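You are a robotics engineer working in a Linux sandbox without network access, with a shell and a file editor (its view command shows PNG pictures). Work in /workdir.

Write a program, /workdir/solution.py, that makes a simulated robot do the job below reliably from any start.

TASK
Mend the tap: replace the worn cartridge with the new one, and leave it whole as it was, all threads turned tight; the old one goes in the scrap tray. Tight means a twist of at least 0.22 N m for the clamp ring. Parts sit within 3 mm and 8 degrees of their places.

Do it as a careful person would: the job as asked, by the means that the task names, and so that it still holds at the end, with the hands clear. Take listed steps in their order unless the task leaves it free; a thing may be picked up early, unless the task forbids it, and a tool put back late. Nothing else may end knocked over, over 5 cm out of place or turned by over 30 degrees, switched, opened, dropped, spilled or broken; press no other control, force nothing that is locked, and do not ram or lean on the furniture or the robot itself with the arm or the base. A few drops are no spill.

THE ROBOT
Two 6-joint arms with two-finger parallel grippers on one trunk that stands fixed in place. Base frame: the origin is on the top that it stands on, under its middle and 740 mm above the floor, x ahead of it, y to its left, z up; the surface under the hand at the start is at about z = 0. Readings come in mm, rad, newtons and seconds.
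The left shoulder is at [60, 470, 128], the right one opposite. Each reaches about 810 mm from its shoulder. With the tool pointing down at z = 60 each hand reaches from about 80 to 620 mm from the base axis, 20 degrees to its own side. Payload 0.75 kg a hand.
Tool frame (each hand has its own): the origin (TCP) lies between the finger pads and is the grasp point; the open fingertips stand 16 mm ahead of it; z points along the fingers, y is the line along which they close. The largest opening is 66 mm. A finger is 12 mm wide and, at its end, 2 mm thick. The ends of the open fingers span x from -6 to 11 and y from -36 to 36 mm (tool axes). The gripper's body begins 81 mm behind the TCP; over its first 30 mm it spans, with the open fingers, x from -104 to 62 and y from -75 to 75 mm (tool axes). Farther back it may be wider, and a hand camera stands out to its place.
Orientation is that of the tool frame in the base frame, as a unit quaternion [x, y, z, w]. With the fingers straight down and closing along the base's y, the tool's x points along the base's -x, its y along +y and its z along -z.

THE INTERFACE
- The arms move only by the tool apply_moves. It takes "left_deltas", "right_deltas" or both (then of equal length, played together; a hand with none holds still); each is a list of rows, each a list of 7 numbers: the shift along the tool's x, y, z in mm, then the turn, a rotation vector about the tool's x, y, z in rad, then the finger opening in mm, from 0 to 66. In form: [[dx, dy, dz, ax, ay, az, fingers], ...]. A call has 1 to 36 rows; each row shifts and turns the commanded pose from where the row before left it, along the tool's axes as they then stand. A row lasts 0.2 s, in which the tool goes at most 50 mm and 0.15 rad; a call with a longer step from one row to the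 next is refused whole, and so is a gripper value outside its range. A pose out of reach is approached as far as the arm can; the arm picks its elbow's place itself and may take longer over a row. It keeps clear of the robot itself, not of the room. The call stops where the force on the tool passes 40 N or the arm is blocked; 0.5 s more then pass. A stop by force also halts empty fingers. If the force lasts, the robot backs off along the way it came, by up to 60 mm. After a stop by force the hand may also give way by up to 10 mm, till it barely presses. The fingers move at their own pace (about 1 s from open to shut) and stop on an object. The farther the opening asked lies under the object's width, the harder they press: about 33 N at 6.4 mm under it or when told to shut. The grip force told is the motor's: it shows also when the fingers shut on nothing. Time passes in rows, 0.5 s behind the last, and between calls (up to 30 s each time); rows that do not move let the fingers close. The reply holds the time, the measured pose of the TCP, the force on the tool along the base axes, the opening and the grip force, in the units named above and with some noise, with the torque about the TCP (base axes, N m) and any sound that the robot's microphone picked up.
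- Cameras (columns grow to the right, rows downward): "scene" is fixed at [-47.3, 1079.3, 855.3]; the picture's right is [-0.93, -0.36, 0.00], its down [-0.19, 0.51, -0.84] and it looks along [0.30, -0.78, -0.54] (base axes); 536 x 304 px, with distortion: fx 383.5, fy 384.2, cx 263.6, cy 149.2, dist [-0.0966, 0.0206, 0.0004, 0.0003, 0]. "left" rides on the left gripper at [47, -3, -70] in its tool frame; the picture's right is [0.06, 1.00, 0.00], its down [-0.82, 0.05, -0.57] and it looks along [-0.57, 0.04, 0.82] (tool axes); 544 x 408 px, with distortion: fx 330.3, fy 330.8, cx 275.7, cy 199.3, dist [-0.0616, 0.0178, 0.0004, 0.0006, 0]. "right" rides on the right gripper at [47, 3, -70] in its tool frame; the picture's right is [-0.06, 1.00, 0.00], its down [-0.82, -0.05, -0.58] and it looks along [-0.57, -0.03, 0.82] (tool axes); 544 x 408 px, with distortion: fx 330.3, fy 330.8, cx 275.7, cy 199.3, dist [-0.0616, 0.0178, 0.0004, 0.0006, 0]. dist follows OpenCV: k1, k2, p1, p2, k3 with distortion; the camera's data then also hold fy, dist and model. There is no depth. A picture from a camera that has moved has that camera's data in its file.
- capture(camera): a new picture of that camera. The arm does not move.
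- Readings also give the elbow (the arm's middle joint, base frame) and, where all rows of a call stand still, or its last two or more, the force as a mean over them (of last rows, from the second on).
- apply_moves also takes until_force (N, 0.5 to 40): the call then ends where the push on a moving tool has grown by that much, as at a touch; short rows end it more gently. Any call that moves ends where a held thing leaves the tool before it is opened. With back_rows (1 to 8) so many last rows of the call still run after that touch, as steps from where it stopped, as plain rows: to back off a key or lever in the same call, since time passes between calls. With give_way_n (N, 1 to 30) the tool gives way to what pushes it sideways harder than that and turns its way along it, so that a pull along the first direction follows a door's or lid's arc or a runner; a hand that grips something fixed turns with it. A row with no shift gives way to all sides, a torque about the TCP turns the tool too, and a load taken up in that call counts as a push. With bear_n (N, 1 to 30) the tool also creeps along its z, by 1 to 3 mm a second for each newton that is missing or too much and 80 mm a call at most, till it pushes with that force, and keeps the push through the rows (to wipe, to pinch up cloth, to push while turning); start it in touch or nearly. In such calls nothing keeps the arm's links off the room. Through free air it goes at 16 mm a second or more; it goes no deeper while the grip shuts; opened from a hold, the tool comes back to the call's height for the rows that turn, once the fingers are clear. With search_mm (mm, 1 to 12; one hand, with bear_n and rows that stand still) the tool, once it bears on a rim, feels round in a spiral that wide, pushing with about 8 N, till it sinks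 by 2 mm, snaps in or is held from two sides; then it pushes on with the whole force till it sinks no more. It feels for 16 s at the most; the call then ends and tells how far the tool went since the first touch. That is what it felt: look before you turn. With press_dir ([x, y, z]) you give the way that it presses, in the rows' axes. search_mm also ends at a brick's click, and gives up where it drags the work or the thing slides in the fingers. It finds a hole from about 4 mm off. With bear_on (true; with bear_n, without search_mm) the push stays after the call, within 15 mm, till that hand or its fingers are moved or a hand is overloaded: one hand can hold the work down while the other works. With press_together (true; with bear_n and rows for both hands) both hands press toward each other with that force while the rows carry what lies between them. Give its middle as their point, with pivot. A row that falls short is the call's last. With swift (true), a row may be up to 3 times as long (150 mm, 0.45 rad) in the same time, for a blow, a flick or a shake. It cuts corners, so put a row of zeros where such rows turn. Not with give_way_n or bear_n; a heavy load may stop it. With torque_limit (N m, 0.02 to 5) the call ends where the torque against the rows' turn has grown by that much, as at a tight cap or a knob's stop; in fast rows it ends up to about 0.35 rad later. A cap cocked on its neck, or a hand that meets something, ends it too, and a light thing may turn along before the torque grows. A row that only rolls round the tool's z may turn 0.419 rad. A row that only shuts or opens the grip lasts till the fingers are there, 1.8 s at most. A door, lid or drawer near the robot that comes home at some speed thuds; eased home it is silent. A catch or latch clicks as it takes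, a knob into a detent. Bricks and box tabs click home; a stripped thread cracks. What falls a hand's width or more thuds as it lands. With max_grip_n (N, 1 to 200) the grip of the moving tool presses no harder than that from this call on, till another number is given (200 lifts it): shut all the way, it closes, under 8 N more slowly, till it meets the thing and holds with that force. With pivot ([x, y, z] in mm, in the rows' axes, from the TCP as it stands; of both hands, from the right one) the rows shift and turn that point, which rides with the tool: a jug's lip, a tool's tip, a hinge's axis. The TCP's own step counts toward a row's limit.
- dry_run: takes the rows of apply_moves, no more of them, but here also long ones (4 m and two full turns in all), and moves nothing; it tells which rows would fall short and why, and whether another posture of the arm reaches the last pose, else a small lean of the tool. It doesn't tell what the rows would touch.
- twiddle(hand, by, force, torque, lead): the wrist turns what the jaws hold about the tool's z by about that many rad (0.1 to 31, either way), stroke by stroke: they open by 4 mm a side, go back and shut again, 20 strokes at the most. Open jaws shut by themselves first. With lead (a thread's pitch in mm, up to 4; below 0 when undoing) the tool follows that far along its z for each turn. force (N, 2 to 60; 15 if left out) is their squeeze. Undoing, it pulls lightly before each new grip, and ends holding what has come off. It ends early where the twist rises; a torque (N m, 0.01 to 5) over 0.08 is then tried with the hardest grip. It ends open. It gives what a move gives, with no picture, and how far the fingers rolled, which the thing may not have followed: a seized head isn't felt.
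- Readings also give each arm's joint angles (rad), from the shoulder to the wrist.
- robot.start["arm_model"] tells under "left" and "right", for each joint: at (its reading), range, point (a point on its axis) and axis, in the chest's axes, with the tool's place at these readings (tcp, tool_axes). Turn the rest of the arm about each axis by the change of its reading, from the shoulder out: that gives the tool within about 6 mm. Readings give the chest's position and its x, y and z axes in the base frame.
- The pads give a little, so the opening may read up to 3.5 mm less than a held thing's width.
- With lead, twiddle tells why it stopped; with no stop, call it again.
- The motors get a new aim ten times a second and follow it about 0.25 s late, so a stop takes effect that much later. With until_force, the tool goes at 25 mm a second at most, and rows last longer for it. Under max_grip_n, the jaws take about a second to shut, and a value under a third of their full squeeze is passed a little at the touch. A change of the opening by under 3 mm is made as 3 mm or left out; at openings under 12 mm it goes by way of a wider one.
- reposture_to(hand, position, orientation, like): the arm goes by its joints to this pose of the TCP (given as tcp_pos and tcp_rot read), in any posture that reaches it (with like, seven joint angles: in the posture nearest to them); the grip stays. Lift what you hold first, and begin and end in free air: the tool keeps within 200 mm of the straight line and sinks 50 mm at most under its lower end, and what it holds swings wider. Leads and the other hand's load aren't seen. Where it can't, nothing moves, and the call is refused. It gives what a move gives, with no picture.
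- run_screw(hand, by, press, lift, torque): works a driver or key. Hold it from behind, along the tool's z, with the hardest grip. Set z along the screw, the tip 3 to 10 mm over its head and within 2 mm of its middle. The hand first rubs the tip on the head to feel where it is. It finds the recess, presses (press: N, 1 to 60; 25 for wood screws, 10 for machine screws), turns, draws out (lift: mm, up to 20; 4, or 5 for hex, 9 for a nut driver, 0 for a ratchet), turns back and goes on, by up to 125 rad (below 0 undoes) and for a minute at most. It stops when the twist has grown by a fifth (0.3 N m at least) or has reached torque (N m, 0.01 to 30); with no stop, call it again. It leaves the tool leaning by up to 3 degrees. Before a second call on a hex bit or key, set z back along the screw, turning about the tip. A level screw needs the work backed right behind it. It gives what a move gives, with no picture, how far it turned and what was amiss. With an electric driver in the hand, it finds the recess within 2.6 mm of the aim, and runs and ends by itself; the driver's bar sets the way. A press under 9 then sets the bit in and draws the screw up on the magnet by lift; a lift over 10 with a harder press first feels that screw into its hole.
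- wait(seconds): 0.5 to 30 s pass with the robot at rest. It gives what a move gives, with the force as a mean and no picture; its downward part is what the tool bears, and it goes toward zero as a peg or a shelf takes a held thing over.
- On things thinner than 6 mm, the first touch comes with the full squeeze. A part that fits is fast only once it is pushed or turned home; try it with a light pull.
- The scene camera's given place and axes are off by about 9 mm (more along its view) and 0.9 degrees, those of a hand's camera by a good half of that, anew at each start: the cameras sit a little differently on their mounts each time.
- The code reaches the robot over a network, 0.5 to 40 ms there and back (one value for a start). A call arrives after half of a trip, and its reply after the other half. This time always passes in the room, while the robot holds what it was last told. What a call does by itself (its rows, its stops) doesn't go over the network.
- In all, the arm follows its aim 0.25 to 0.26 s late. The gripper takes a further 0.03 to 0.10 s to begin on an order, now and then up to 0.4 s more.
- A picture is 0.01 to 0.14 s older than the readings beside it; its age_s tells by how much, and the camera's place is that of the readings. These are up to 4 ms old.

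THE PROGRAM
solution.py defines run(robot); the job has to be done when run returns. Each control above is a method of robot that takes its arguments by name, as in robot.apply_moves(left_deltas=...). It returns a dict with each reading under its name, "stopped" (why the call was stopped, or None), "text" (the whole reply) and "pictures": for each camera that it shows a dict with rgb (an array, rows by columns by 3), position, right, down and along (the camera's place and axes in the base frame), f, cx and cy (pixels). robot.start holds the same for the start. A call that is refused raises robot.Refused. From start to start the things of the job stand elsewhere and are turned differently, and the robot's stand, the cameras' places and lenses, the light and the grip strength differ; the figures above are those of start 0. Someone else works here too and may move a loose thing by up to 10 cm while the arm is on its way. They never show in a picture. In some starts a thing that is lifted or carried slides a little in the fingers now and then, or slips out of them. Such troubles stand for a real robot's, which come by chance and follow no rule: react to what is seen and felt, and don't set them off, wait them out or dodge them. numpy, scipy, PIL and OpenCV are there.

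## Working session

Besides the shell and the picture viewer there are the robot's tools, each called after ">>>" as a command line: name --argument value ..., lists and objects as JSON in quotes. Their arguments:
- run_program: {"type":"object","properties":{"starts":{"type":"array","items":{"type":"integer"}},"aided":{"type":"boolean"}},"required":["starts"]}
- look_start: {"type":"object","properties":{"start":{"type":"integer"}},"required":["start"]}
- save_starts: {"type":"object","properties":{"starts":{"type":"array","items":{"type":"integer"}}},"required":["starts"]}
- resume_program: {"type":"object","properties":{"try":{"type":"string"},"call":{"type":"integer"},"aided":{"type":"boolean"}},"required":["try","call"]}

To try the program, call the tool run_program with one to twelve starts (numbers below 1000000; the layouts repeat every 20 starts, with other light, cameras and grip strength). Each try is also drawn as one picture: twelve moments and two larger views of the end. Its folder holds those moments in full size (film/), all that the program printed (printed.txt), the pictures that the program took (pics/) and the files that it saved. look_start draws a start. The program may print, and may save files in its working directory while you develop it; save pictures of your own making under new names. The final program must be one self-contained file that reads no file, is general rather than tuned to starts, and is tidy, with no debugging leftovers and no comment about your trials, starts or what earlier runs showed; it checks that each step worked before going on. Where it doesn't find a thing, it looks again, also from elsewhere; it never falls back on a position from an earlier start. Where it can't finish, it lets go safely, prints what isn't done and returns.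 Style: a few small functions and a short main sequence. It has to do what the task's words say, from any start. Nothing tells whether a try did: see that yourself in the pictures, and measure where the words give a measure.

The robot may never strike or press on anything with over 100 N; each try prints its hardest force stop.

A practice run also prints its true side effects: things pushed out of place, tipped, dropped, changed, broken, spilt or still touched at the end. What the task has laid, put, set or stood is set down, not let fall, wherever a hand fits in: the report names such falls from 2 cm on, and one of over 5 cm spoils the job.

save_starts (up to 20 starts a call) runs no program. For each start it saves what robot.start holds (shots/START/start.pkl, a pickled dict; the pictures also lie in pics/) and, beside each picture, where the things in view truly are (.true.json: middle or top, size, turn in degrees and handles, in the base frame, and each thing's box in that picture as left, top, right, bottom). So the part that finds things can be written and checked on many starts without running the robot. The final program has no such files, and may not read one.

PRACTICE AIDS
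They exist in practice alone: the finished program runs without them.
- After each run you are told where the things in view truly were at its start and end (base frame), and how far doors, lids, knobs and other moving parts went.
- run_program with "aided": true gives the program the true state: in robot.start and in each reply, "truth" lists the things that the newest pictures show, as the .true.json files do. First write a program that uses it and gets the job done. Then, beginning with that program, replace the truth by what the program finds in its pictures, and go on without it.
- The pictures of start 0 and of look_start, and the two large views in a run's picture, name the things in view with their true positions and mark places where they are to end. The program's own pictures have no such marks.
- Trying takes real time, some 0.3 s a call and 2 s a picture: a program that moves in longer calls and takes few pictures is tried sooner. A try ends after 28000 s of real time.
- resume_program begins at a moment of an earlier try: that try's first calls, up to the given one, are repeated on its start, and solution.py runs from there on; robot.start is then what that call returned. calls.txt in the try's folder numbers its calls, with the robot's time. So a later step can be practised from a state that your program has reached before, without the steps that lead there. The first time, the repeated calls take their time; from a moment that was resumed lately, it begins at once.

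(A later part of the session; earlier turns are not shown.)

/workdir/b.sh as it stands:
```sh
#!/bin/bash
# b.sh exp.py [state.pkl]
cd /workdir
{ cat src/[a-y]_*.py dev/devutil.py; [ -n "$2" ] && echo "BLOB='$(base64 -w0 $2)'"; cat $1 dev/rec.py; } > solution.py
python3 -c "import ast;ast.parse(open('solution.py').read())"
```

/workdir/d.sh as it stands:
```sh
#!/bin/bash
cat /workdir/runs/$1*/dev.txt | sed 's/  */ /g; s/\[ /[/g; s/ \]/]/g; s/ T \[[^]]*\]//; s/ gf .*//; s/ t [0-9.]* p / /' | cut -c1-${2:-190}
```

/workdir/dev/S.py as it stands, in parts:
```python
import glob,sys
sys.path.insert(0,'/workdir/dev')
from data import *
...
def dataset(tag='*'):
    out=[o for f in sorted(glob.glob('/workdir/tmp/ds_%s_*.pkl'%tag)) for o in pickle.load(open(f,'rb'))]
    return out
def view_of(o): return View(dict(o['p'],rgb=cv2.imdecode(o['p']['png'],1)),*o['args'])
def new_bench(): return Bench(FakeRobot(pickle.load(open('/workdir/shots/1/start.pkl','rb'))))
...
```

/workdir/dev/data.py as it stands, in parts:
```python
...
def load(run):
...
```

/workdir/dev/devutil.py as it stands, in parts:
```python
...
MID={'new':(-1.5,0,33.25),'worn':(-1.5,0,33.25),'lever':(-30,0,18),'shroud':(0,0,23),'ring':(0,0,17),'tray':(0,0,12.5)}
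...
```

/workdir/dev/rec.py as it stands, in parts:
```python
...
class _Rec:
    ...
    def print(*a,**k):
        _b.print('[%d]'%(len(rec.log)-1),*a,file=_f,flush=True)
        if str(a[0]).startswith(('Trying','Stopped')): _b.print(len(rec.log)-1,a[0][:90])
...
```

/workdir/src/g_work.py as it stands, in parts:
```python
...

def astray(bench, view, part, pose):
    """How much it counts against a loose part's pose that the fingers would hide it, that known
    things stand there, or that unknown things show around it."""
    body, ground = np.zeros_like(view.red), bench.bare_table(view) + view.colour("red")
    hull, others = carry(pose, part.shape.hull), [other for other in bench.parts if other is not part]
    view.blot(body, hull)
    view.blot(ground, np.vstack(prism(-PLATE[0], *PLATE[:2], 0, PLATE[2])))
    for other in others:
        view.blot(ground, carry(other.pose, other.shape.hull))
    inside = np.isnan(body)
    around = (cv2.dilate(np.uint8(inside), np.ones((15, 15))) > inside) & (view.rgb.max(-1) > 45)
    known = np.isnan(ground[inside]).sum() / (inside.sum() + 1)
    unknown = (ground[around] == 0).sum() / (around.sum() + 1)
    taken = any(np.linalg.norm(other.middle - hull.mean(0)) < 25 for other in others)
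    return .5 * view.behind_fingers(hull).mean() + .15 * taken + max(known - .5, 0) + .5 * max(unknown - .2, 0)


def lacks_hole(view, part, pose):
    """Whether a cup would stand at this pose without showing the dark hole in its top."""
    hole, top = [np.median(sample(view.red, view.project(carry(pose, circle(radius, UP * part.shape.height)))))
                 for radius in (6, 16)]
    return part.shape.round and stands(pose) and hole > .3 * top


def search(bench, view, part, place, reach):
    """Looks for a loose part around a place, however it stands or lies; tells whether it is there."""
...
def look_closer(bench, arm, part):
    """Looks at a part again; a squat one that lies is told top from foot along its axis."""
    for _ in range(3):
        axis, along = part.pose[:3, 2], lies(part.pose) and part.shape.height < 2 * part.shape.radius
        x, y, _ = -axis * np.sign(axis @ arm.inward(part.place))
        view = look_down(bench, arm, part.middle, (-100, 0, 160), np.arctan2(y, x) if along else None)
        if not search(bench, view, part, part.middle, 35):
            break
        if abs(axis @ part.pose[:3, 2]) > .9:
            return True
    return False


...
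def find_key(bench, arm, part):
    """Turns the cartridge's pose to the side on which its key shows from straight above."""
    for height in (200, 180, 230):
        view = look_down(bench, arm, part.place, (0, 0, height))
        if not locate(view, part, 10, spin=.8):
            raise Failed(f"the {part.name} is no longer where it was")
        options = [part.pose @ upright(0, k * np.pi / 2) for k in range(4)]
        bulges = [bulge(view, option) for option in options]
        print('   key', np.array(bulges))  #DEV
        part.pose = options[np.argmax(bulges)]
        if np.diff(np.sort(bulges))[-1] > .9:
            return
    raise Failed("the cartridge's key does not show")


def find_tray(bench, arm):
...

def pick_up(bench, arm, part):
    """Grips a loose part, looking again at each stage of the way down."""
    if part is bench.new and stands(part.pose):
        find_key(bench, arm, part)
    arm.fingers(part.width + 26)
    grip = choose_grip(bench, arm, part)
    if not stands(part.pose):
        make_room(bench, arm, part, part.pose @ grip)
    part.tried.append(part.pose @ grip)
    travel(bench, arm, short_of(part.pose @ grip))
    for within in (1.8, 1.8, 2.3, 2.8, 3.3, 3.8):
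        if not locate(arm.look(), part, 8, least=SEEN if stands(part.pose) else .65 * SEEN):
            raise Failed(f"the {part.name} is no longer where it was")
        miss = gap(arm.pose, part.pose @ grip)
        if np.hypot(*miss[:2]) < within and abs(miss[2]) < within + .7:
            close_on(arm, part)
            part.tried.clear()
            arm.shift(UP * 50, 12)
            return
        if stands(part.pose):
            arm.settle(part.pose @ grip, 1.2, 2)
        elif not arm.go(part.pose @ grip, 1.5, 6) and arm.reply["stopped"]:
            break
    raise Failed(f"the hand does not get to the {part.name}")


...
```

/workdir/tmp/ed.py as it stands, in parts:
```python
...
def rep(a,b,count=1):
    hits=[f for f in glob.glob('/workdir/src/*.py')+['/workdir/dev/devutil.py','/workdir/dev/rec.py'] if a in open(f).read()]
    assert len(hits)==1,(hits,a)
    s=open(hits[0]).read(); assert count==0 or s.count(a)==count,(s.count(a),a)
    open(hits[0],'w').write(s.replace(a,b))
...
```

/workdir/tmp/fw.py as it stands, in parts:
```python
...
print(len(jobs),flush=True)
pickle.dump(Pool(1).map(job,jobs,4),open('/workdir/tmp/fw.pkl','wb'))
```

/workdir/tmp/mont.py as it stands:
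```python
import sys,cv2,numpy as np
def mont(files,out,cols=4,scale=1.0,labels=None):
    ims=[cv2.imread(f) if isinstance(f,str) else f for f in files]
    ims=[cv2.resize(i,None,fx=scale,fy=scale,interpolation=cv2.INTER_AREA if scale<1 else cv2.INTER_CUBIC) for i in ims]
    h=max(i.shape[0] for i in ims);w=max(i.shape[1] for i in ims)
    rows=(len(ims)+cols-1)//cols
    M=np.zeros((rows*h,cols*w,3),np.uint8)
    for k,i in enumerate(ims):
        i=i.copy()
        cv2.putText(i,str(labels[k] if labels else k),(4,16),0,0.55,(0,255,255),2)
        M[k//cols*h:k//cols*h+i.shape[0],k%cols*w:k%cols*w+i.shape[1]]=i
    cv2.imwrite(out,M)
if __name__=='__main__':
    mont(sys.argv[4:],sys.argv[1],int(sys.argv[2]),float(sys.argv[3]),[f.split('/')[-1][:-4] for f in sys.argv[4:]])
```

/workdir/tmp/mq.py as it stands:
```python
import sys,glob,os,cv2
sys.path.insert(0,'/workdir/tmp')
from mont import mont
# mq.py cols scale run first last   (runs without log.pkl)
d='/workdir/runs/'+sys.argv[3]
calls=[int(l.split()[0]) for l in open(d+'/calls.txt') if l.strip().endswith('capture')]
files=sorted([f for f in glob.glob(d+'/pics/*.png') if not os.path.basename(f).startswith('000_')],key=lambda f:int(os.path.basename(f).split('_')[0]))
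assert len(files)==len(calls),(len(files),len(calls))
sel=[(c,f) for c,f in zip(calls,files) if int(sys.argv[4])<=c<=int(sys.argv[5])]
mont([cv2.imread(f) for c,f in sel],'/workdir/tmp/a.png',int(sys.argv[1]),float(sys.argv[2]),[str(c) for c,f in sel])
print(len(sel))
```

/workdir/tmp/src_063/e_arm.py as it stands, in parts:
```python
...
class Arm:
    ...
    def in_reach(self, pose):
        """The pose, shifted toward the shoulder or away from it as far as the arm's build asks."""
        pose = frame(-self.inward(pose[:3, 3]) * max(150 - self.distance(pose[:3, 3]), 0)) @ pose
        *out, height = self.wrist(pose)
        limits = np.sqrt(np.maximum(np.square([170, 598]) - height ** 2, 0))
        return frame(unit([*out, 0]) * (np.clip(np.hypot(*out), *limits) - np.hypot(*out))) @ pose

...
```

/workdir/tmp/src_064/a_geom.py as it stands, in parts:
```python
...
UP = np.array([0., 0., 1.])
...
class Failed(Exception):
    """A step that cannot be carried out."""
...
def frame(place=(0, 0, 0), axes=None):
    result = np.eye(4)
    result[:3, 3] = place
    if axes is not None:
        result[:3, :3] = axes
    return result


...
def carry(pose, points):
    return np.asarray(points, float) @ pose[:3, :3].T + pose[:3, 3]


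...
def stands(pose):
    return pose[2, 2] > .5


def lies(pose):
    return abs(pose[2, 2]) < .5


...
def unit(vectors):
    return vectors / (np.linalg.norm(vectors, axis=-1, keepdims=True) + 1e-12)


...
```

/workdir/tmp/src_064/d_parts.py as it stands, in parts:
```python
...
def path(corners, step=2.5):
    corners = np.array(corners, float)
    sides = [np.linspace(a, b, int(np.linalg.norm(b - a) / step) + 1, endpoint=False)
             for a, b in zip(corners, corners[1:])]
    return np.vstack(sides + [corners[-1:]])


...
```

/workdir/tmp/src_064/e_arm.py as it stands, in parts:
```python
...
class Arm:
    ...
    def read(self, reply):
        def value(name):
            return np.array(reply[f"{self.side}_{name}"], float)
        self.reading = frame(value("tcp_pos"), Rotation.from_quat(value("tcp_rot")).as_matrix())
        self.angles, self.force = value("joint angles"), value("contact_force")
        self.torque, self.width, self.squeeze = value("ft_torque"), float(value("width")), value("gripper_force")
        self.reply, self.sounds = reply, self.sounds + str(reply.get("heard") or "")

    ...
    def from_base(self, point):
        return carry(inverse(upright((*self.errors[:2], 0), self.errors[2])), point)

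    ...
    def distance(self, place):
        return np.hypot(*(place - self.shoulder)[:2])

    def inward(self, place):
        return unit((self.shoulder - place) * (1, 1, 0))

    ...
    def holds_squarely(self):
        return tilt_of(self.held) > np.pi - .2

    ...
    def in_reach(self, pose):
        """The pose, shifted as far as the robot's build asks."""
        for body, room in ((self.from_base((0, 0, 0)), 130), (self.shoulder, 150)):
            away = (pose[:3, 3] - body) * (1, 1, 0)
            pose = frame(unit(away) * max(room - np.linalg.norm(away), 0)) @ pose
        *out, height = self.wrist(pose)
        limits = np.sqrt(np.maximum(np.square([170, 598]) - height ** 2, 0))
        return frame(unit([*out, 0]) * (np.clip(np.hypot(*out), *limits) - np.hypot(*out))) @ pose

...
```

```bash
cd /workdir && ./d.sh 066_start202 170 | awk -F'[][]' '$2>=458 && $2<=640' | grep -v "search \[\|room " | grep "ERR\|Trying\|DROP\|grip" | head -60; for s in 205 220; do echo $s; ./d.sh 066_start$s 170 | awk -F'[][]' '$2>=294 && $2<=430' | grep -v "search \[\|room " | grep "ERR\|Trying\|DROP" | head -24; done; ls -la tmp/fw.pkl
```

```text
[458] DROP ring [7.57 26.2 207.75]
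[460] Trying again: the ring is slipping from the fingers.
[465] locate ring l 0.19 [-16.1 14.3 125.3] tilt [18.6 -17.8] ERR [-34.6 -40. 109.5] yaw 0 | true tilt 180 
[467] locate ring l 0.09 [-1.4 1.9 116.] tilt [0. -0.] ERR [-25.4 -47.1 102.] yaw 0 | true tilt 180 
[467] search 179 ring l -0.09 [27.2 52.9 34.] tilt [-0. 0.] ERR [3.2 3.9 -14.] yaw 0 | true tilt 180 
[470] locate ring l -0.19 [3.4 10. 116.] tilt [-0. -0.] ERR [-20.6 -39. 102.] yaw 0 | true tilt 180 
[470] search 179 ring l 0.14 [27.2 47.6 34.] tilt [0. 0.] ERR [3.2 -1.4 -14.] yaw 0 | true tilt 180 
[472] locate ring l -0.36 [2.4 -4.3 116.] tilt [0. 0.] ERR [-21.6 -53.3 102.] yaw 0 | true tilt 180 
[472] search 179 ring l 0.16 [48.6 33.4 34.] tilt [-0. -0.] ERR [24.6 -15.6 -14.] yaw 0 | true tilt 180 
[474] locate ring l -0.20 [-1.9 4.5 116.] tilt [0. 0.] ERR [-25.9 -44.5 102.] yaw 0 | true tilt 180 
[474] search 89 ring l -0.05 [13.5 -25.8 22.1] tilt [1. -57.3] ERR [-10.2 -91.8 -8.9] yaw 0 | true tilt 180 
[476] locate ring l -0.26 [-4.6 -4. 116.] tilt [0. 0.] ERR [-28.6 -53. 102.] yaw 0 | true tilt 180 
[476] search 179 ring l -0.08 [8.9 48.8 34.] tilt [0. -0.] ERR [-15.1 -0.2 -14.] yaw 0 | true tilt 180 
[478] locate ring l -0.36 [2.8 -4.3 116.] tilt [0. 0.] ERR [-21.2 -53.3 102.] yaw 0 | true tilt 180 
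[478] search 0 ring l -0.13 [47. 45.6 0.] tilt [-0. 0.] ERR [23. -3.4 -14.] yaw 0 | true tilt 180 
[480] locate ring l -0.36 [6.5 -7.3 116.] tilt [0. 0.] ERR [-17.5 -56.3 102.] yaw 0 | true tilt 180 
[480] search 90 ring l 0.11 [9.7 58.3 22.1] tilt [-38.8 42.2] ERR [-25.8 21.8 -8.9] yaw -0 | true tilt 180 
[482] locate ring l -0.36 [3.6 -5. 116.] tilt [0. 0.] ERR [-20.4 -54. 102.] yaw 0 | true tilt 180 
[482] search 89 ring l 0.16 [16.2 58.4 22.1] tilt [40.3 40.7] ERR [4.2 21.5 -8.9] yaw 0 | true tilt 180 
[484] locate ring l -0.36 [2.3 -4.8 116.] tilt [-0. -0.] ERR [-21.7 -53.8 102.] yaw 0 | true tilt 180 
[484] search 90 ring l -0.08 [272.3 146.4 22.1] tilt [16.6 -54.8] ERR [253.2 81.1 -8.9] yaw -0 | true tilt 180 
[486] locate ring l -0.36 [8. -6.6 116.] tilt [0. 0.] ERR [-16. -55.6 102.] yaw 0 | true tilt 180 
[486] search 179 ring l 0.06 [-67.7 46.3 34.] tilt [0. 0.] ERR [-91.7 -2.7 -14.] yaw 0 | true tilt 180 
[489] locate ring l -0.36 [2.6 -3.8 116.] tilt [0. 0.] ERR [-21.4 -52.8 102.] yaw 0 | true tilt 180 
[489] search 179 ring l -0.32 [203.2 285.9 34.] tilt [-0. -0.] ERR [179.2 236.9 -14.] yaw 0 | true tilt 180 
[491] locate ring l -0.36 [5.5 -7. 116.] tilt [0. 0.] ERR [-18.5 -56. 102.] yaw 0 | true tilt 180 
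[491] search 89 ring l -0.13 [-27.3 268.1 22.1] tilt [-28.1 -49.9] ERR [-59.7 204.3 -8.9] yaw -0 | true tilt 180 
[493] locate ring l -0.36 [2.5 -5.9 116.] tilt [0. 0.] ERR [-21.5 -54.9 102.] yaw 0 | true tilt 180 
[493] search 90 ring l -0.28 [-122.6 127.4 22.1] tilt [-40.6 -40.4] ERR [-158.7 66.4 -8.9] yaw 0 | true tilt 180 
[495] locate ring l -0.36 [3.5 -4.9 116.] tilt [0. 0.] ERR [-20.5 -53.9 102.] yaw 0 | true tilt 180 
[495] search 89 ring l -0.09 [208.4 259.7 22.1] tilt [-56.3 -10.4] ERR [167.6 207.6 -8.9] yaw -0 | true tilt 180 
[497] locate ring l -0.36 [2.1 -4. 116.] tilt [0. -0.] ERR [-21.9 -53. 102.] yaw 0 | true tilt 180 
[497] search 90 ring l -0.16 [214.5 264.5 22.1] tilt [-57.3 1.] ERR [173.5 215.8 -8.9] yaw 0 | true tilt 180 
[499] locate ring l -0.36 [2.9 -3.8 116.] tilt [0. 0.] ERR [-21.1 -52.8 102.] yaw 0 | true tilt 180 
[499] search 89 ring l -0.01 [-68.9 461.5 22.1] tilt [57.3 0.4] ERR [-76. 412.6 -8.9] yaw 0 | true tilt 180 
[501] locate ring l -0.36 [2.8 -4.7 116.] tilt [0. 0.] ERR [-21.2 -53.7 102.] yaw 0 | true tilt 180 
[501] search 89 ring l -0.11 [192.9 297.7 22.1] tilt [-50.9 -26.4] ERR [153.8 240.9 -8.9] yaw -0 | true tilt 180 
[503] locate ring l -0.36 [2.7 -4.7 116.] tilt [0. 0.] ERR [-21.3 -53.7 102.] yaw 0 | true tilt 180 
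[503] search 179 ring l -0.26 [281. 497.4 34.] tilt [-0. -0.] ERR [257. 448.4 -14.] yaw 0 | true tilt 180 
[505] locate ring l -0.36 [2.8 -4.6 116.] tilt [0. 0.] ERR [-21.2 -53.6 102.] yaw 0 | true tilt 180 
[505] search 90 ring l -0.15 [-65.8 476.2 22.1] tilt [57.3 -2.1] ERR [-72.9 426.6 -8.9] yaw -0 | true tilt 180 
[507] locate ring l -0.36 [2.7 -4.8 116.] tilt [-0. 0.] ERR [-21.3 -53.8 102.] yaw 0 | true tilt 180 
[507] search 90 ring l -0.11 [191.5 512.2 22.1] tilt [13.7 -55.6] ERR [171.6 446.7 -8.9] yaw -0 | true tilt 180 
[507] Trying again: the left hand does not find the ring.
[514] locate ring r -0.27 [46.4 -193.8 -0.] tilt [0. -0.] ERR [22.4 -242.8 -14.] yaw 0 | true tilt 180 
[514] search 179 ring r 0.16 [48.3 -40.4 34.] tilt [-0. 0.] ERR [24.3 -89.4 -14.] yaw 0 | true tilt 180 
[526] locate ring r -0.36 [59.5 -201.6 0.] tilt [-0. 0.] ERR [35.5 -250.6 -14.] yaw 0 | true tilt 180 
[526] search 179 ring r -0.02 [39.1 -37. 34.] tilt [-0. 0.] ERR [15.1 -86. -14.] yaw -0 | true tilt 180 
[534] locate ring r -0.28 [61. -185.6 -0.] tilt [-0. -0.] ERR [37. -234.6 -14.] yaw 0 | true tilt 180 
[534] search 179 ring r 0.16 [51.9 28.5 34.] tilt [-0. 0.] ERR [27.9 -20.5 -14.] yaw 0 | true tilt 180 
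[536] locate ring r -0.27 [57.1 -196.1 0.] tilt [-0. -0.] ERR [33.1 -245.1 -14.] yaw 0 | true tilt 180 
[536] search 0 ring r -0.15 [-44.2 -45.7 -0.] tilt [0. 0.] ERR [-68.2 -94.7 -14.] yaw 0 | true tilt 180 
[544] locate ring r -0.36 [49.8 -189.6 -0.] tilt [-0. -0.] ERR [25.8 -238.6 -14.] yaw 0 | true tilt 180 
[544] search 179 ring r 0.31 [32.3 51.6 34.] tilt [-0. -0.] ERR [8.3 2.6 -14.] yaw 0 | true tilt 180 
[546] search 179 ring r 0.31 [31.3 45.5 34.] tilt [-0. -0.] ERR [7.3 -3.5 -14.] yaw 0 | true tilt 180 
[547] grip [-2.09 3.04] 388.8
[550] locate ring r 0.14 [38.3 42.8 34.3] tilt [-0. -0.] ERR [14.3 -6.2 -13.7] yaw 0 | true tilt 180 
[550] Trying again: the ring is no longer where it was.
[555] search 179 ring l 0.13 [21.9 49.4 34.] tilt [-0. 0.] ERR [-2.1 0.4 -14.] yaw 0 | true tilt 180 
[557] search 90 ring l 0.24 [27.1 78.8 22.1] tilt [15.9 -55.1] ERR [7.8 13.5 -8.9] yaw 0 | true tilt 180 
205
[294] DROP new [-36.31 -18.83 199.71]
[296] Trying again: the new cartridge is slipping from the fingers.
[301] locate new l -0.07 [0.4 -2.5 90.4] tilt [-5.7 3.3] ERR [322.6 200.6 109.2] yaw 145 | true tilt 90 
[303] locate new l -0.13 [-8. -5.1 110.] tilt [0. -0.] ERR [317.6 196.4 129.3] yaw 128 | true tilt 90 
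[303] search 90 new l -0.06 [-67.5 12.5 15.1] tilt [-6. 57.] ERR [256. 246.5 2.6] yaw 106 | true tilt 90 
[306] locate new l -0.28 [-5.9 9.5 110.] tilt [0. -0.] ERR [319.7 211.2 129.2] yaw 122 | true tilt 90 
[306] search 90 new l -0.05 [-87.1 12.4 15.1] tilt [-0.5 57.3] ERR [239.6 246.7 2.6] yaw 110 | true tilt 90 
[308] locate new l -0.30 [-2.4 4.7 110.] tilt [0. -0.] ERR [323.3 206.5 129.2] yaw 116 | true tilt 90 
[308] search 90 new l -0.12 [94.5 69.1 15.1] tilt [22.3 52.8] ERR [434.4 300.8 2.6] yaw 123 | true tilt 90 
[310] locate new l -0.36 [3.1 -4.5 110.] tilt [0. 0.] ERR [328.9 195.6 129.3] yaw -174 | true tilt 90 
[310] search 0 new l -0.16 [25.7 120. 0.] tilt [0. -0.] ERR [351.4 320.3 19.3] yaw 174 | true tilt 90 
[312] locate new l -0.22 [-6. -9.2 110.] tilt [0. -0.] ERR [319.6 191.4 129.3] yaw 167 | true tilt 90 
[312] search 89 new l -0.13 [-83.7 -206.9 15.1] tilt [56.4 -10.2] ERR [276. -11.8 2.6] yaw 122 | true tilt 90 
[314] locate new l -0.36 [2.4 -2.9 110.] tilt [-0. 0.] ERR [328.3 197. 129.3] yaw -165 | true tilt 90 
[314] search 0 new l -0.19 [-150.4 173.5 0.] tilt [-0. -0.] ERR [177.5 373.3 19.3] yaw -82 | true tilt 90 
[316] locate new l -0.36 [2.7 -5.9 110.] tilt [0. 0.] ERR [328.4 194.4 129.3] yaw 178 | true tilt 90 
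[316] search 0 new l -0.50 [188. 102.2 -0.] tilt [-0. 0.] ERR [516.5 303.1 19.3] yaw -33 | true tilt 90 
[318] locate new l -0.24 [-9.3 10. 110.] tilt [0. 0.] ERR [316.2 210.9 129.2] yaw 154 | true tilt 90 
[318] search 0 new l -0.22 [-73.5 -130.9 -0.] tilt [-0. 0.] ERR [254.1 71.5 19.2] yaw 38 | true tilt 90 
[320] locate new l -0.33 [-9.7 9.9 110.] tilt [0. 0.] ERR [315.9 211.5 129.3] yaw 127 | true tilt 90 
[320] search 0 new l -0.15 [-122.8 20.1 -0.] tilt [0. -0.] ERR [204.8 222.5 19.3] yaw 37 | true tilt 90 
[322] locate new l -0.36 [2.3 -4.5 110.] tilt [0. 0.] ERR [328.1 195.7 129.3] yaw -177 | true tilt 90 
[322] search 0 new l -0.14 [-138.2 243.3 -0.] tilt [-0. 0.] ERR [187.6 443.3 19.2] yaw -168 | true tilt 90 
[324] locate new l -0.36 [3. -3.8 110.] tilt [0. 0.] ERR [328.6 196.4 129.2] yaw 179 | true tilt 90 
220
[299] held worn r 0.44 [-151.1 -165.7 5.6] tilt [0.1 -0.6] ERR [0.5 -1. 1.8] yaw 0 | true tilt 0 hand [2.2 -0.4 68.]
[305] locate new r 0.43 [-26.7 -130.6 0.] tilt [-0. -0.] ERR [-1.8 0.5 0.2] yaw 179 | true tilt 0 
[307] locate new r 0.45 [-26.8 -130.2 2.] tilt [0. -0.] ERR [-1.9 0.9 2.3] yaw 179 | true tilt 0 
[311] locate new r 0.49 [-27.7 -129.3 0.9] tilt [0. 0.] ERR [-0.6 -0.4 1.1] yaw 0 | true tilt 0 
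[315] locate new r 0.55 [-27.8 -129.1 -0.] tilt [-0. 0.] ERR [-0.7 -0.2 0.2] yaw 0 | true tilt 0 
[317] locate new r 0.55 [-27.8 -129.3 -0.3] tilt [-0. 0.] ERR [-0.8 -0.4 -0.1] yaw -1 | true tilt 0 
[319] held new r 0.56 [-28.1 -129.8 -0.1] tilt [-0.5 -0.1] ERR [-1.4 0.1 0.2] yaw 1 | true tilt 0 hand [3.3 -0.7 62.2]
[322] DROP new [-124.42 -95.62 98.41]
[324] Trying again: the new cartridge is slipping from the fingers.
[330] search 90 new l -0.18 [-30.4 -26.4 15.1] tilt [0.7 -57.3] ERR [257. 43.4 2.6] yaw 6 | true tilt 90 
[332] search 89 new l 0.34 [-285.4 -69.5 15.1] tilt [5. -57.1] ERR [4.4 0.3 2.6] yaw -175 | true tilt 90 
[334] search 0 new l -0.25 [-274.2 -67.7 0.] tilt [-0. 0.] ERR [12.5 36.8 19.2] yaw -178 | true tilt 90 
[336] search 89 new l -0.08 [-25.4 -60. 15.1] tilt [-0.7 -57.3] ERR [261.2 9.7 2.6] yaw 124 | true tilt 90 
[338] search 90 new l -0.30 [-65.2 -47.7 15.1] tilt [-54.8 -16.7] ERR [190. 45.5 2.6] yaw -9 | true tilt 90 
[340] search 89 new l 0.34 [-291. -69.8 15.1] tilt [10.3 -56.4] ERR [2. 0.4 2.6] yaw -95 | true tilt 90 
[342] search 0 new l 0.02 [-274.2 -72. 0.] tilt [0. 0.] ERR [14.1 31.7 19.2] yaw 106 | true tilt 90 
[344] search 0 new l -0.18 [-75.9 16.7 0.] tilt [0. 0.] ERR [209.6 119.5 19.3] yaw -92 | true tilt 90 
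[346] search 0 new l -0.15 [-37.6 82.9 0.] tilt [0. -0.] ERR [248.2 185. 19.3] yaw -60 | true tilt 90 
[348] search 0 new l -0.23 [-103.3 12.2 0.] tilt [-0. 0.] ERR [185.1 115.7 19.3] yaw 101 | true tilt 90 
[350] search 90 new l -0.06 [12.9 59.9 15.1] tilt [0.6 57.3] ERR [300.2 196.1 2.6] yaw -175 | true tilt 90 
[352] search 0 new l -0.19 [-93.3 150.7 0.] tilt [-0. -0.] ERR [195.2 253.8 19.3] yaw 82 | true tilt 90 
[354] search 0 new l -0.22 [-247. 93.1 -0.] tilt [0. 0.] ERR [39.7 194.6 19.3] yaw -18 | true tilt 90 
[356] search 90 new l -0.17 [-46.4 152.9 15.1] tilt [-10.1 56.4] ERR [234.8 288.6 2.6] yaw 123 | true tilt 90 
[358] search 90 new l -0.39 [136.4 -25.5 15.1] tilt [-56.7 8.] ERR [390.4 82.1 2.6] yaw -79 | true tilt 90 
-rw-r--r-- 1 agent agent 529531 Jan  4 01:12 tmp/fw.pkl
```

```bash
cd /workdir/tmp && cat > e67.py <<'EOF'
from ed import *
rep('''        """The pose, shifted as far as the robot's build asks."""
        for body, room in ((self.from_base((0, 0, 0)), 130), (self.shoulder, 150)):
            away = (pose[:3, 3] - body) * (1, 1, 0)
            pose = frame(unit(away) * max(room - np.linalg.norm(away), 0)) @ pose
''','''        """The pose, shifted toward the shoulder or away from it as far as the arm's build asks."""
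        pose = frame(-self.inward(pose[:3, 3]) * max(150 - self.distance(pose[:3, 3]), 0)) @ pose
''')
rep('''    """Turns the cartridge's pose to the side on which its key shows from straight above."""''',
'''    """Turns the cartridge's pose to the side on which its key shows from above; tells whether it does."""''')
rep('''> .9:
            return
    raise Failed("the cartridge's key does not show")''','''> .9:
            return True
    return False''')
rep('''    if part is bench.new and stands(part.pose):
        find_key(bench, arm, part)
''','')
rep('''            pick_up(bench, arm, part)
            if arm.holds_squarely():
''','''            oriented = part is not bench.new or stands(part.pose) and find_key(bench, arm, part)
            pick_up(bench, arm, part)
            if oriented and arm.holds_squarely():
''')
EOF
python3 e67.py; cat > fx.py <<'EOF'
import sys; sys.path.insert(0,'/workdir/dev')
from S import *
import re
cv2.setNumThreads(1)
src=open('/workdir/tmp/src_064/g_work.py').read(); exec(re.search(r'def astray.*?\n\n\n',src,re.S)[0].replace('def astray','def astray0'))
FC={(t,i):f for t,i,f in pickle.load(open('/workdir/tmp/fw.pkl','rb'))}
B=new_bench(); P={p.shape.tag:p for p in B.parts}
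out=[]
for tag in('053','061','063'):
    last={}
    for o in dataset(tag):
        run=o['id'][:3]; last.setdefault(run,{}).update(o['th'])
        F=FC.get((tag,o['id']))
        if not F: continue
        v=view_of(o); p=P[o['name']]
        for n,q in P.items():
            q.pose=frame(last[run][n][0]-np.array(MID[n])) if n in last[run] else frame(UP*q.seat)
        t=o['th'].get(o['name']); res=[]
        for f in (astray0,astray):
            G=[(q,s-f(B,v,p,q)-.15*lacks_hole(v,p,q)) for q,s in F]
            q,s=max(G,key=lambda g:g[1]-.08*lies(g[0]))
            err=np.linalg.norm(carry(q,MID[o['name']])-t[0]) if t else 999
            res.append('none' if s<=p.found else 'TP' if err<30 else 'FP')
        out.append(tuple(res))
        if res[0]!=res[1]: print(tag,o['id'],o['name'],res,t,q[:3,3],s)
import collections; print(collections.Counter(out))
EOF
timeout 560 python3 fx.py; cd .. && ./b.sh dev/v.py
```

```text
053 167:62 lever ['none', 'FP'] (array([-16., 346.,  13.]), 174, False) [-23.35  45.43  22.08] 0.3183283886028147
053 173:383 shroud ['FP', 'none'] (array([ 19., 378.,  23.]), 180, False) [-100.94  155.02   25.25] 0.034651473837861047
053 173:392 shroud ['FP', 'none'] (array([ 19., 378.,  23.]), 180, False) [-133.87  207.88   25.25] 0.22673775825034875
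053 174:149 shroud ['FP', 'none'] (array([10., 86., 30.]), 162, True) [-10.84  96.47  25.25] 0.24829006670553688
053 175:312 lever ['none', 'FP'] (array([ 62., 164.,  17.]), 90, False) [-25.3  -50.1   22.08] 0.291789506622826
053 175:676 shroud ['FP', 'none'] (array([287., 252.,  25.]), 90, True) [-67.86 146.36  25.25] 0.22544993047951717
061 201:150 ring ['FP', 'none'] None [ 35.74 -37.98  34.  ] -0.0673215338493553
061 208:155 ring ['FP', 'none'] None [32.86 43.47 34.  ] 0.054455872245969456
063 205:156 ring ['none', 'TP'] (array([-27.,  95.,  22.]), 90, True) [-30.26 111.61  22.13] 0.36028270782907434
063 205:388 ring ['none', 'TP'] (array([-27.,  95.,  22.]), 90, True) [-30.91 111.22  22.13] 0.3882549552546616
063 205:493 ring ['none', 'TP'] (array([-27.,  95.,  22.]), 90, True) [-30.97 111.39  22.13] 0.3987934370305086
063 208:293 ring ['FP', 'none'] None [ 20.   -31.34  22.13] 0.035251370371967905
063 212:100 shroud ['FP', 'none'] (array([ 259., -144.,   25.]), 90, False) [-69.59 112.33  25.25] 0.2494640340879788
Counter({('none', 'none'): 144, ('TP', 'TP'): 80, ('FP', 'none'): 8, ('FP', 'FP'): 7, ('none', 'TP'): 3, ('none', 'FP'): 2})
```

>>> run_program --starts '[400,401,402,403,404,405,406,407,408,409,410,411]' --aided true

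```text
start 400: the program ran to its end; ended at 745 s after 454 calls; force stops 0; side effects: none; picture: runs/067_start400/film.png
truly, at the start (base frame, mm): new cartridge middle [324.0, -30.0, 33.0], turned 45.0 degrees; tap lever middle [320.0, 100.0, 157.0], turned -90.0 degrees; chrome shroud middle [350.0, 100.0, 115.0], turned -90.0 degrees; scrap tray top [197.0, -61.0, 4.0], turned -176.0 degrees; leaflet middle [562.0, 222.0, 133.0], turned -95.0 degrees; scrap tray middle [197.0, -61.0, 13.0], turned -176.0 degrees
truly, at the end (base frame, mm): tap lever middle [320.0, 100.0, 157.0], turned -90.0 degrees; chrome shroud middle [350.0, 100.0, 115.0], turned -90.0 degrees; worn cartridge middle [200.0, -64.0, 37.0], turned -91.0 degrees; scrap tray top [197.0, -61.0, 4.0], turned -176.0 degrees; scrap tray middle [197.0, -61.0, 13.0], turned -176.0 degrees; leaflet middle [562.0, 222.0, 133.0], turned -95.0 degrees

start 401: the program ran to its end; ended at 720 s after 433 calls; force stops 0; side effects: none; picture: runs/067_start401/film.png
truly, at the start (base frame, mm): new cartridge middle [292.0, -30.0, 33.0], turned 141.0 degrees; tap lever middle [270.0, 100.0, 157.0], turned -90.0 degrees; chrome shroud middle [300.0, 100.0, 115.0], turned -90.0 degrees; scrap tray top [145.0, -19.0, 4.0], turned -69.0 degrees; leaflet middle [630.0, 228.0, 133.0], turned -93.0 degrees
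truly, at the end (base frame, mm): tap lever middle [270.0, 100.0, 157.0], turned -89.0 degrees; chrome shroud middle [300.0, 100.0, 115.0], turned -90.0 degrees; worn cartridge middle [145.0, -16.0, 37.0], turned -119.0 degrees; scrap tray top [145.0, -19.0, 4.0], turned -69.0 degrees; scrap tray middle [145.0, -19.0, 13.0], turned -69.0 degrees

start 402: the program ran to its end; ended at 738 s after 453 calls; force stops 0; side effects: none; picture: runs/067_start402/film.png
truly, at the start (base frame, mm): new cartridge middle [171.0, -132.0, 33.0], turned 35.0 degrees; tap lever middle [170.0, 0.0, 157.0], turned -90.0 degrees; chrome shroud middle [200.0, 0.0, 115.0], turned -90.0 degrees; scrap tray top [117.0, -246.0, 4.0], turned 43.0 degrees; leaflet middle [474.0, 275.0, 133.0], turned -77.0 degrees; scrap tray middle [117.0, -246.0, 13.0], turned 43.0 degrees
truly, at the end (base frame, mm): tap lever middle [170.0, 0.0, 157.0], turned -89.0 degrees; chrome shroud middle [200.0, 0.0, 115.0], turned -90.0 degrees; worn cartridge middle [118.0, -246.0, 37.0], turned -89.0 degrees; scrap tray top [117.0, -246.0, 4.0], turned 43.0 degrees; scrap tray middle [117.0, -246.0, 13.0], turned 43.0 degrees; leaflet middle [474.0, 275.0, 133.0], turned -77.0 degrees

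start 403: the program ran to its end; ended at 768 s after 456 calls; force stops 0; side effects: none; picture: runs/067_start403/film.png
truly, at the start (base frame, mm): new cartridge middle [306.0, -58.0, 33.0], turned 61.0 degrees; tap lever middle [320.0, 100.0, 157.0], turned -90.0 degrees; chrome shroud middle [350.0, 100.0, 115.0], turned -90.0 degrees; scrap tray top [186.0, -111.0, 4.0], turned 44.0 degrees; leaflet middle [567.0, 270.0, 133.0], turned -79.0 degrees
truly, at the end (base frame, mm): tap lever middle [320.0, 100.0, 158.0], turned -90.0 degrees; chrome shroud middle [350.0, 100.0, 115.0], turned -91.0 degrees; worn cartridge middle [183.0, -112.0, 37.0], turned -90.0 degrees; scrap tray top [186.0, -111.0, 4.0], turned 44.0 degrees; scrap tray middle [186.0, -111.0, 13.0], turned 44.0 degrees; leaflet middle [567.0, 270.0, 133.0], turned -79.0 degrees

start 404: the program ran to its end; ended at 722 s after 452 calls; force stops 0; side effects: none; picture: runs/067_start404/film.png
truly, at the start (base frame, mm): new cartridge middle [386.0, -22.0, 33.0], turned -117.0 degrees; tap lever middle [170.0, 100.0, 157.0], turned -90.0 degrees; chrome shroud middle [200.0, 100.0, 115.0], turned -90.0 degrees; scrap tray top [179.0, -80.0, 4.0], turned 32.0 degrees; leaflet middle [408.0, 370.0, 133.0], turned -99.0 degrees; scrap tray middle [179.0, -80.0, 13.0], turned 32.0 degrees
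truly, at the end (base frame, mm): tap lever middle [170.0, 100.0, 157.0], turned -91.0 degrees; chrome shroud middle [200.0, 100.0, 115.0], turned -90.0 degrees; worn cartridge middle [183.0, -84.0, 37.0], turned -90.0 degrees; scrap tray top [179.0, -80.0, 4.0], turned 32.0 degrees; leaflet middle [408.0, 370.0, 133.0], turned -99.0 degrees; scrap tray middle [179.0, -80.0, 13.0], turned 32.0 degrees

start 405: the program ran to its end; ended at 660 s after 401 calls; force stops 0; side effects: none; picture: runs/067_start405/film.png
truly, at the start (base frame, mm): new cartridge middle [224.0, 34.0, 33.0], turned -104.0 degrees; tap lever middle [320.0, 100.0, 157.0], turned -90.0 degrees; chrome shroud middle [350.0, 100.0, 115.0], turned -90.0 degrees; scrap tray top [322.0, -135.0, 4.0], turned 174.0 degrees; scrap tray middle [322.0, -135.0, 13.0], turned 174.0 degrees; leaflet middle [604.0, 371.0, 133.0], turned -96.0 degrees
truly, at the end (base frame, mm): tap lever middle [320.0, 101.0, 157.0], turned -91.0 degrees; chrome shroud middle [350.0, 100.0, 115.0], turned -91.0 degrees; worn cartridge middle [319.0, -134.0, 37.0], turned -121.0 degrees; scrap tray top [322.0, -135.0, 4.0], turned 174.0 degrees; scrap tray middle [322.0, -135.0, 13.0], turned 174.0 degrees

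start 406: the program ran to its end; ended at 747 s after 454 calls; force stops 0; side effects: none; picture: runs/067_start406/film.png
truly, at the start (base frame, mm): new cartridge middle [121.0, -149.0, 33.0], turned 149.0 degrees; tap lever middle [270.0, 100.0, 157.0], turned -90.0 degrees; chrome shroud middle [300.0, 100.0, 115.0], turned -90.0 degrees; scrap tray top [253.0, -135.0, 4.0], turned 100.0 degrees; scrap tray middle [253.0, -135.0, 13.0], turned 100.0 degrees; leaflet middle [596.0, 342.0, 133.0], turned -77.0 degrees
truly, at the end (base frame, mm): tap lever middle [270.0, 100.0, 157.0], turned -90.0 degrees; chrome shroud middle [300.0, 100.0, 115.0], turned -89.0 degrees; worn cartridge middle [252.0, -139.0, 37.0], turned -90.0 degrees; scrap tray top [253.0, -135.0, 4.0], turned 100.0 degrees; scrap tray middle [253.0, -135.0, 13.0], turned 100.0 degrees; leaflet middle [596.0, 342.0, 133.0], turned -77.0 degrees

start 407: the program ran to its end; ended at 722 s after 445 calls; force stops 0; side effects: none; picture: runs/067_start407/film.png
truly, at the start (base frame, mm): new cartridge middle [218.0, -82.0, 33.0], turned -178.0 degrees; tap lever middle [220.0, 100.0, 157.0], turned -90.0 degrees; chrome shroud middle [250.0, 100.0, 115.0], turned -90.0 degrees; scrap tray top [257.0, -230.0, 4.0], turned -122.0 degrees; leaflet middle [486.0, 223.0, 133.0], turned -109.0 degrees; scrap tray middle [257.0, -230.0, 13.0], turned -122.0 degrees
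truly, at the end (base frame, mm): tap lever middle [220.0, 101.0, 157.0], turned -91.0 degrees; chrome shroud middle [250.0, 100.0, 115.0], turned -90.0 degrees; worn cartridge middle [257.0, -231.0, 37.0], turned -119.0 degrees; scrap tray top [257.0, -230.0, 4.0], turned -122.0 degrees; scrap tray middle [257.0, -230.0, 13.0], turned -122.0 degrees; leaflet middle [486.0, 223.0, 133.0], turned -109.0 degrees

start 408: the program ran to its end; ended at 733 s after 451 calls; force stops 0; side effects: none; picture: runs/067_start408/film.png
truly, at the start (base frame, mm): new cartridge middle [285.0, -36.0, 33.0], turned 162.0 degrees; tap lever middle [220.0, 100.0, 157.0], turned -90.0 degrees; chrome shroud middle [250.0, 100.0, 115.0], turned -90.0 degrees; scrap tray top [137.0, -86.0, 4.0], turned 25.0 degrees; leaflet middle [480.0, 394.0, 133.0], turned -82.0 degrees; scrap tray middle [137.0, -86.0, 13.0], turned 25.0 degrees
truly, at the end (base frame, mm): tap lever middle [220.0, 100.0, 158.0], turned -91.0 degrees; chrome shroud middle [250.0, 100.0, 115.0], turned -90.0 degrees; worn cartridge middle [137.0, -87.0, 37.0], turned -91.0 degrees; scrap tray top [137.0, -86.0, 4.0], turned 25.0 degrees; scrap tray middle [137.0, -86.0, 13.0], turned 25.0 degrees; leaflet middle [480.0, 394.0, 133.0], turned -82.0 degrees

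start 409: the program ran to its end; ended at 687 s after 430 calls; force stops 0; side effects: none; picture: runs/067_start409/film.png
truly, at the start (base frame, mm): new cartridge middle [172.0, -9.0, 33.0], turned 156.0 degrees; tap lever middle [320.0, 100.0, 157.0], turned -90.0 degrees; chrome shroud middle [350.0, 100.0, 115.0], turned -90.0 degrees; scrap tray top [293.0, -173.0, 4.0], turned 176.0 degrees; scrap tray middle [293.0, -173.0, 13.0], turned 176.0 degrees
truly, at the end (base frame, mm): tap lever middle [320.0, 99.0, 157.0], turned -89.0 degrees; chrome shroud middle [350.0, 100.0, 115.0], turned -90.0 degrees; worn cartridge middle [292.0, -173.0, 37.0], turned -90.0 degrees; scrap tray top [293.0, -173.0, 4.0], turned 176.0 degrees; scrap tray middle [293.0, -173.0, 13.0], turned 176.0 degrees

start 410: the program ran to its end; ended at 666 s after 420 calls; force stops 0; side effects: none; picture: runs/067_start410/film.png
truly, at the start (base frame, mm): new cartridge middle [245.0, -16.0, 33.0], turned -164.0 degrees; tap lever middle [220.0, 100.0, 157.0], turned -90.0 degrees; chrome shroud middle [250.0, 100.0, 115.0], turned -90.0 degrees; scrap tray top [156.0, -208.0, 4.0], turned -62.0 degrees; scrap tray middle [156.0, -208.0, 13.0], turned -62.0 degrees; leaflet middle [547.0, 250.0, 133.0], turned -94.0 degrees
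truly, at the end (base frame, mm): tap lever middle [220.0, 100.0, 157.0], turned -90.0 degrees; chrome shroud middle [250.0, 100.0, 115.0], turned -91.0 degrees; worn cartridge middle [158.0, -209.0, 37.0], turned -91.0 degrees; scrap tray top [156.0, -208.0, 4.0], turned -62.0 degrees; scrap tray middle [156.0, -208.0, 13.0], turned -62.0 degrees; leaflet middle [547.0, 250.0, 133.0], turned -94.0 degrees

start 411: the program ran to its end; ended at 708 s after 448 calls; force stops 0; side effects: none; picture: runs/067_start411/film.png
truly, at the start (base frame, mm): new cartridge middle [207.0, -163.0, 33.0], turned 180.0 degrees; tap lever middle [170.0, 0.0, 157.0], turned -90.0 degrees; chrome shroud middle [200.0, 0.0, 115.0], turned -90.0 degrees; scrap tray top [39.0, -234.0, 4.0], turned 12.0 degrees; leaflet middle [390.0, 172.0, 133.0], turned -86.0 degrees; scrap tray middle [39.0, -234.0, 13.0], turned 12.0 degrees
truly, at the end (base frame, mm): tap lever middle [170.0, -1.0, 157.0], turned -89.0 degrees; chrome shroud middle [200.0, 0.0, 115.0], turned -90.0 degrees; worn cartridge middle [41.0, -236.0, 37.0], turned -60.0 degrees; scrap tray top [39.0, -234.0, 4.0], turned 12.0 degrees; leaflet middle [390.0, 172.0, 133.0], turned -86.0 degrees; scrap tray middle [39.0, -234.0, 13.0], turned 12.0 degrees
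```

```bash
cd /workdir && for r in 064_start22302 064_start27807 064_start28908 065_start36615 065_start38817; do echo $r; grep -v "apply_moves$\|capture$\|dry_run$" runs/$r/calls.txt | head; ls runs/$r/pics/*.png | wc -l; done; python3 tmp/mq.py 8 .3 064_start22302 160 270; cp tmp/a.png tmp/a1.png; python3 tmp/mq.py 8 .3 064_start28908 160 270; cp tmp/a.png tmp/a2.png; python3 tmp/mq.py 8 .3 064_start27807 195 290; cp tmp/a.png tmp/a3.png
```

```text
064_start22302
118
064_start27807
110
064_start28908
126
065_start36615
121
065_start38817
112
29
30
25
```

```bash
cd /workdir && python3 -c "
import cv2,numpy as np
I=[cv2.imread('tmp/a%d.png'%k) for k in (1,2,3)]
cv2.imwrite('tmp/b.png',np.vstack([np.vstack([i,np.full((8,i.shape[1],3),255,np.uint8)]) for i in I]))"
```

```text
(no output)
```

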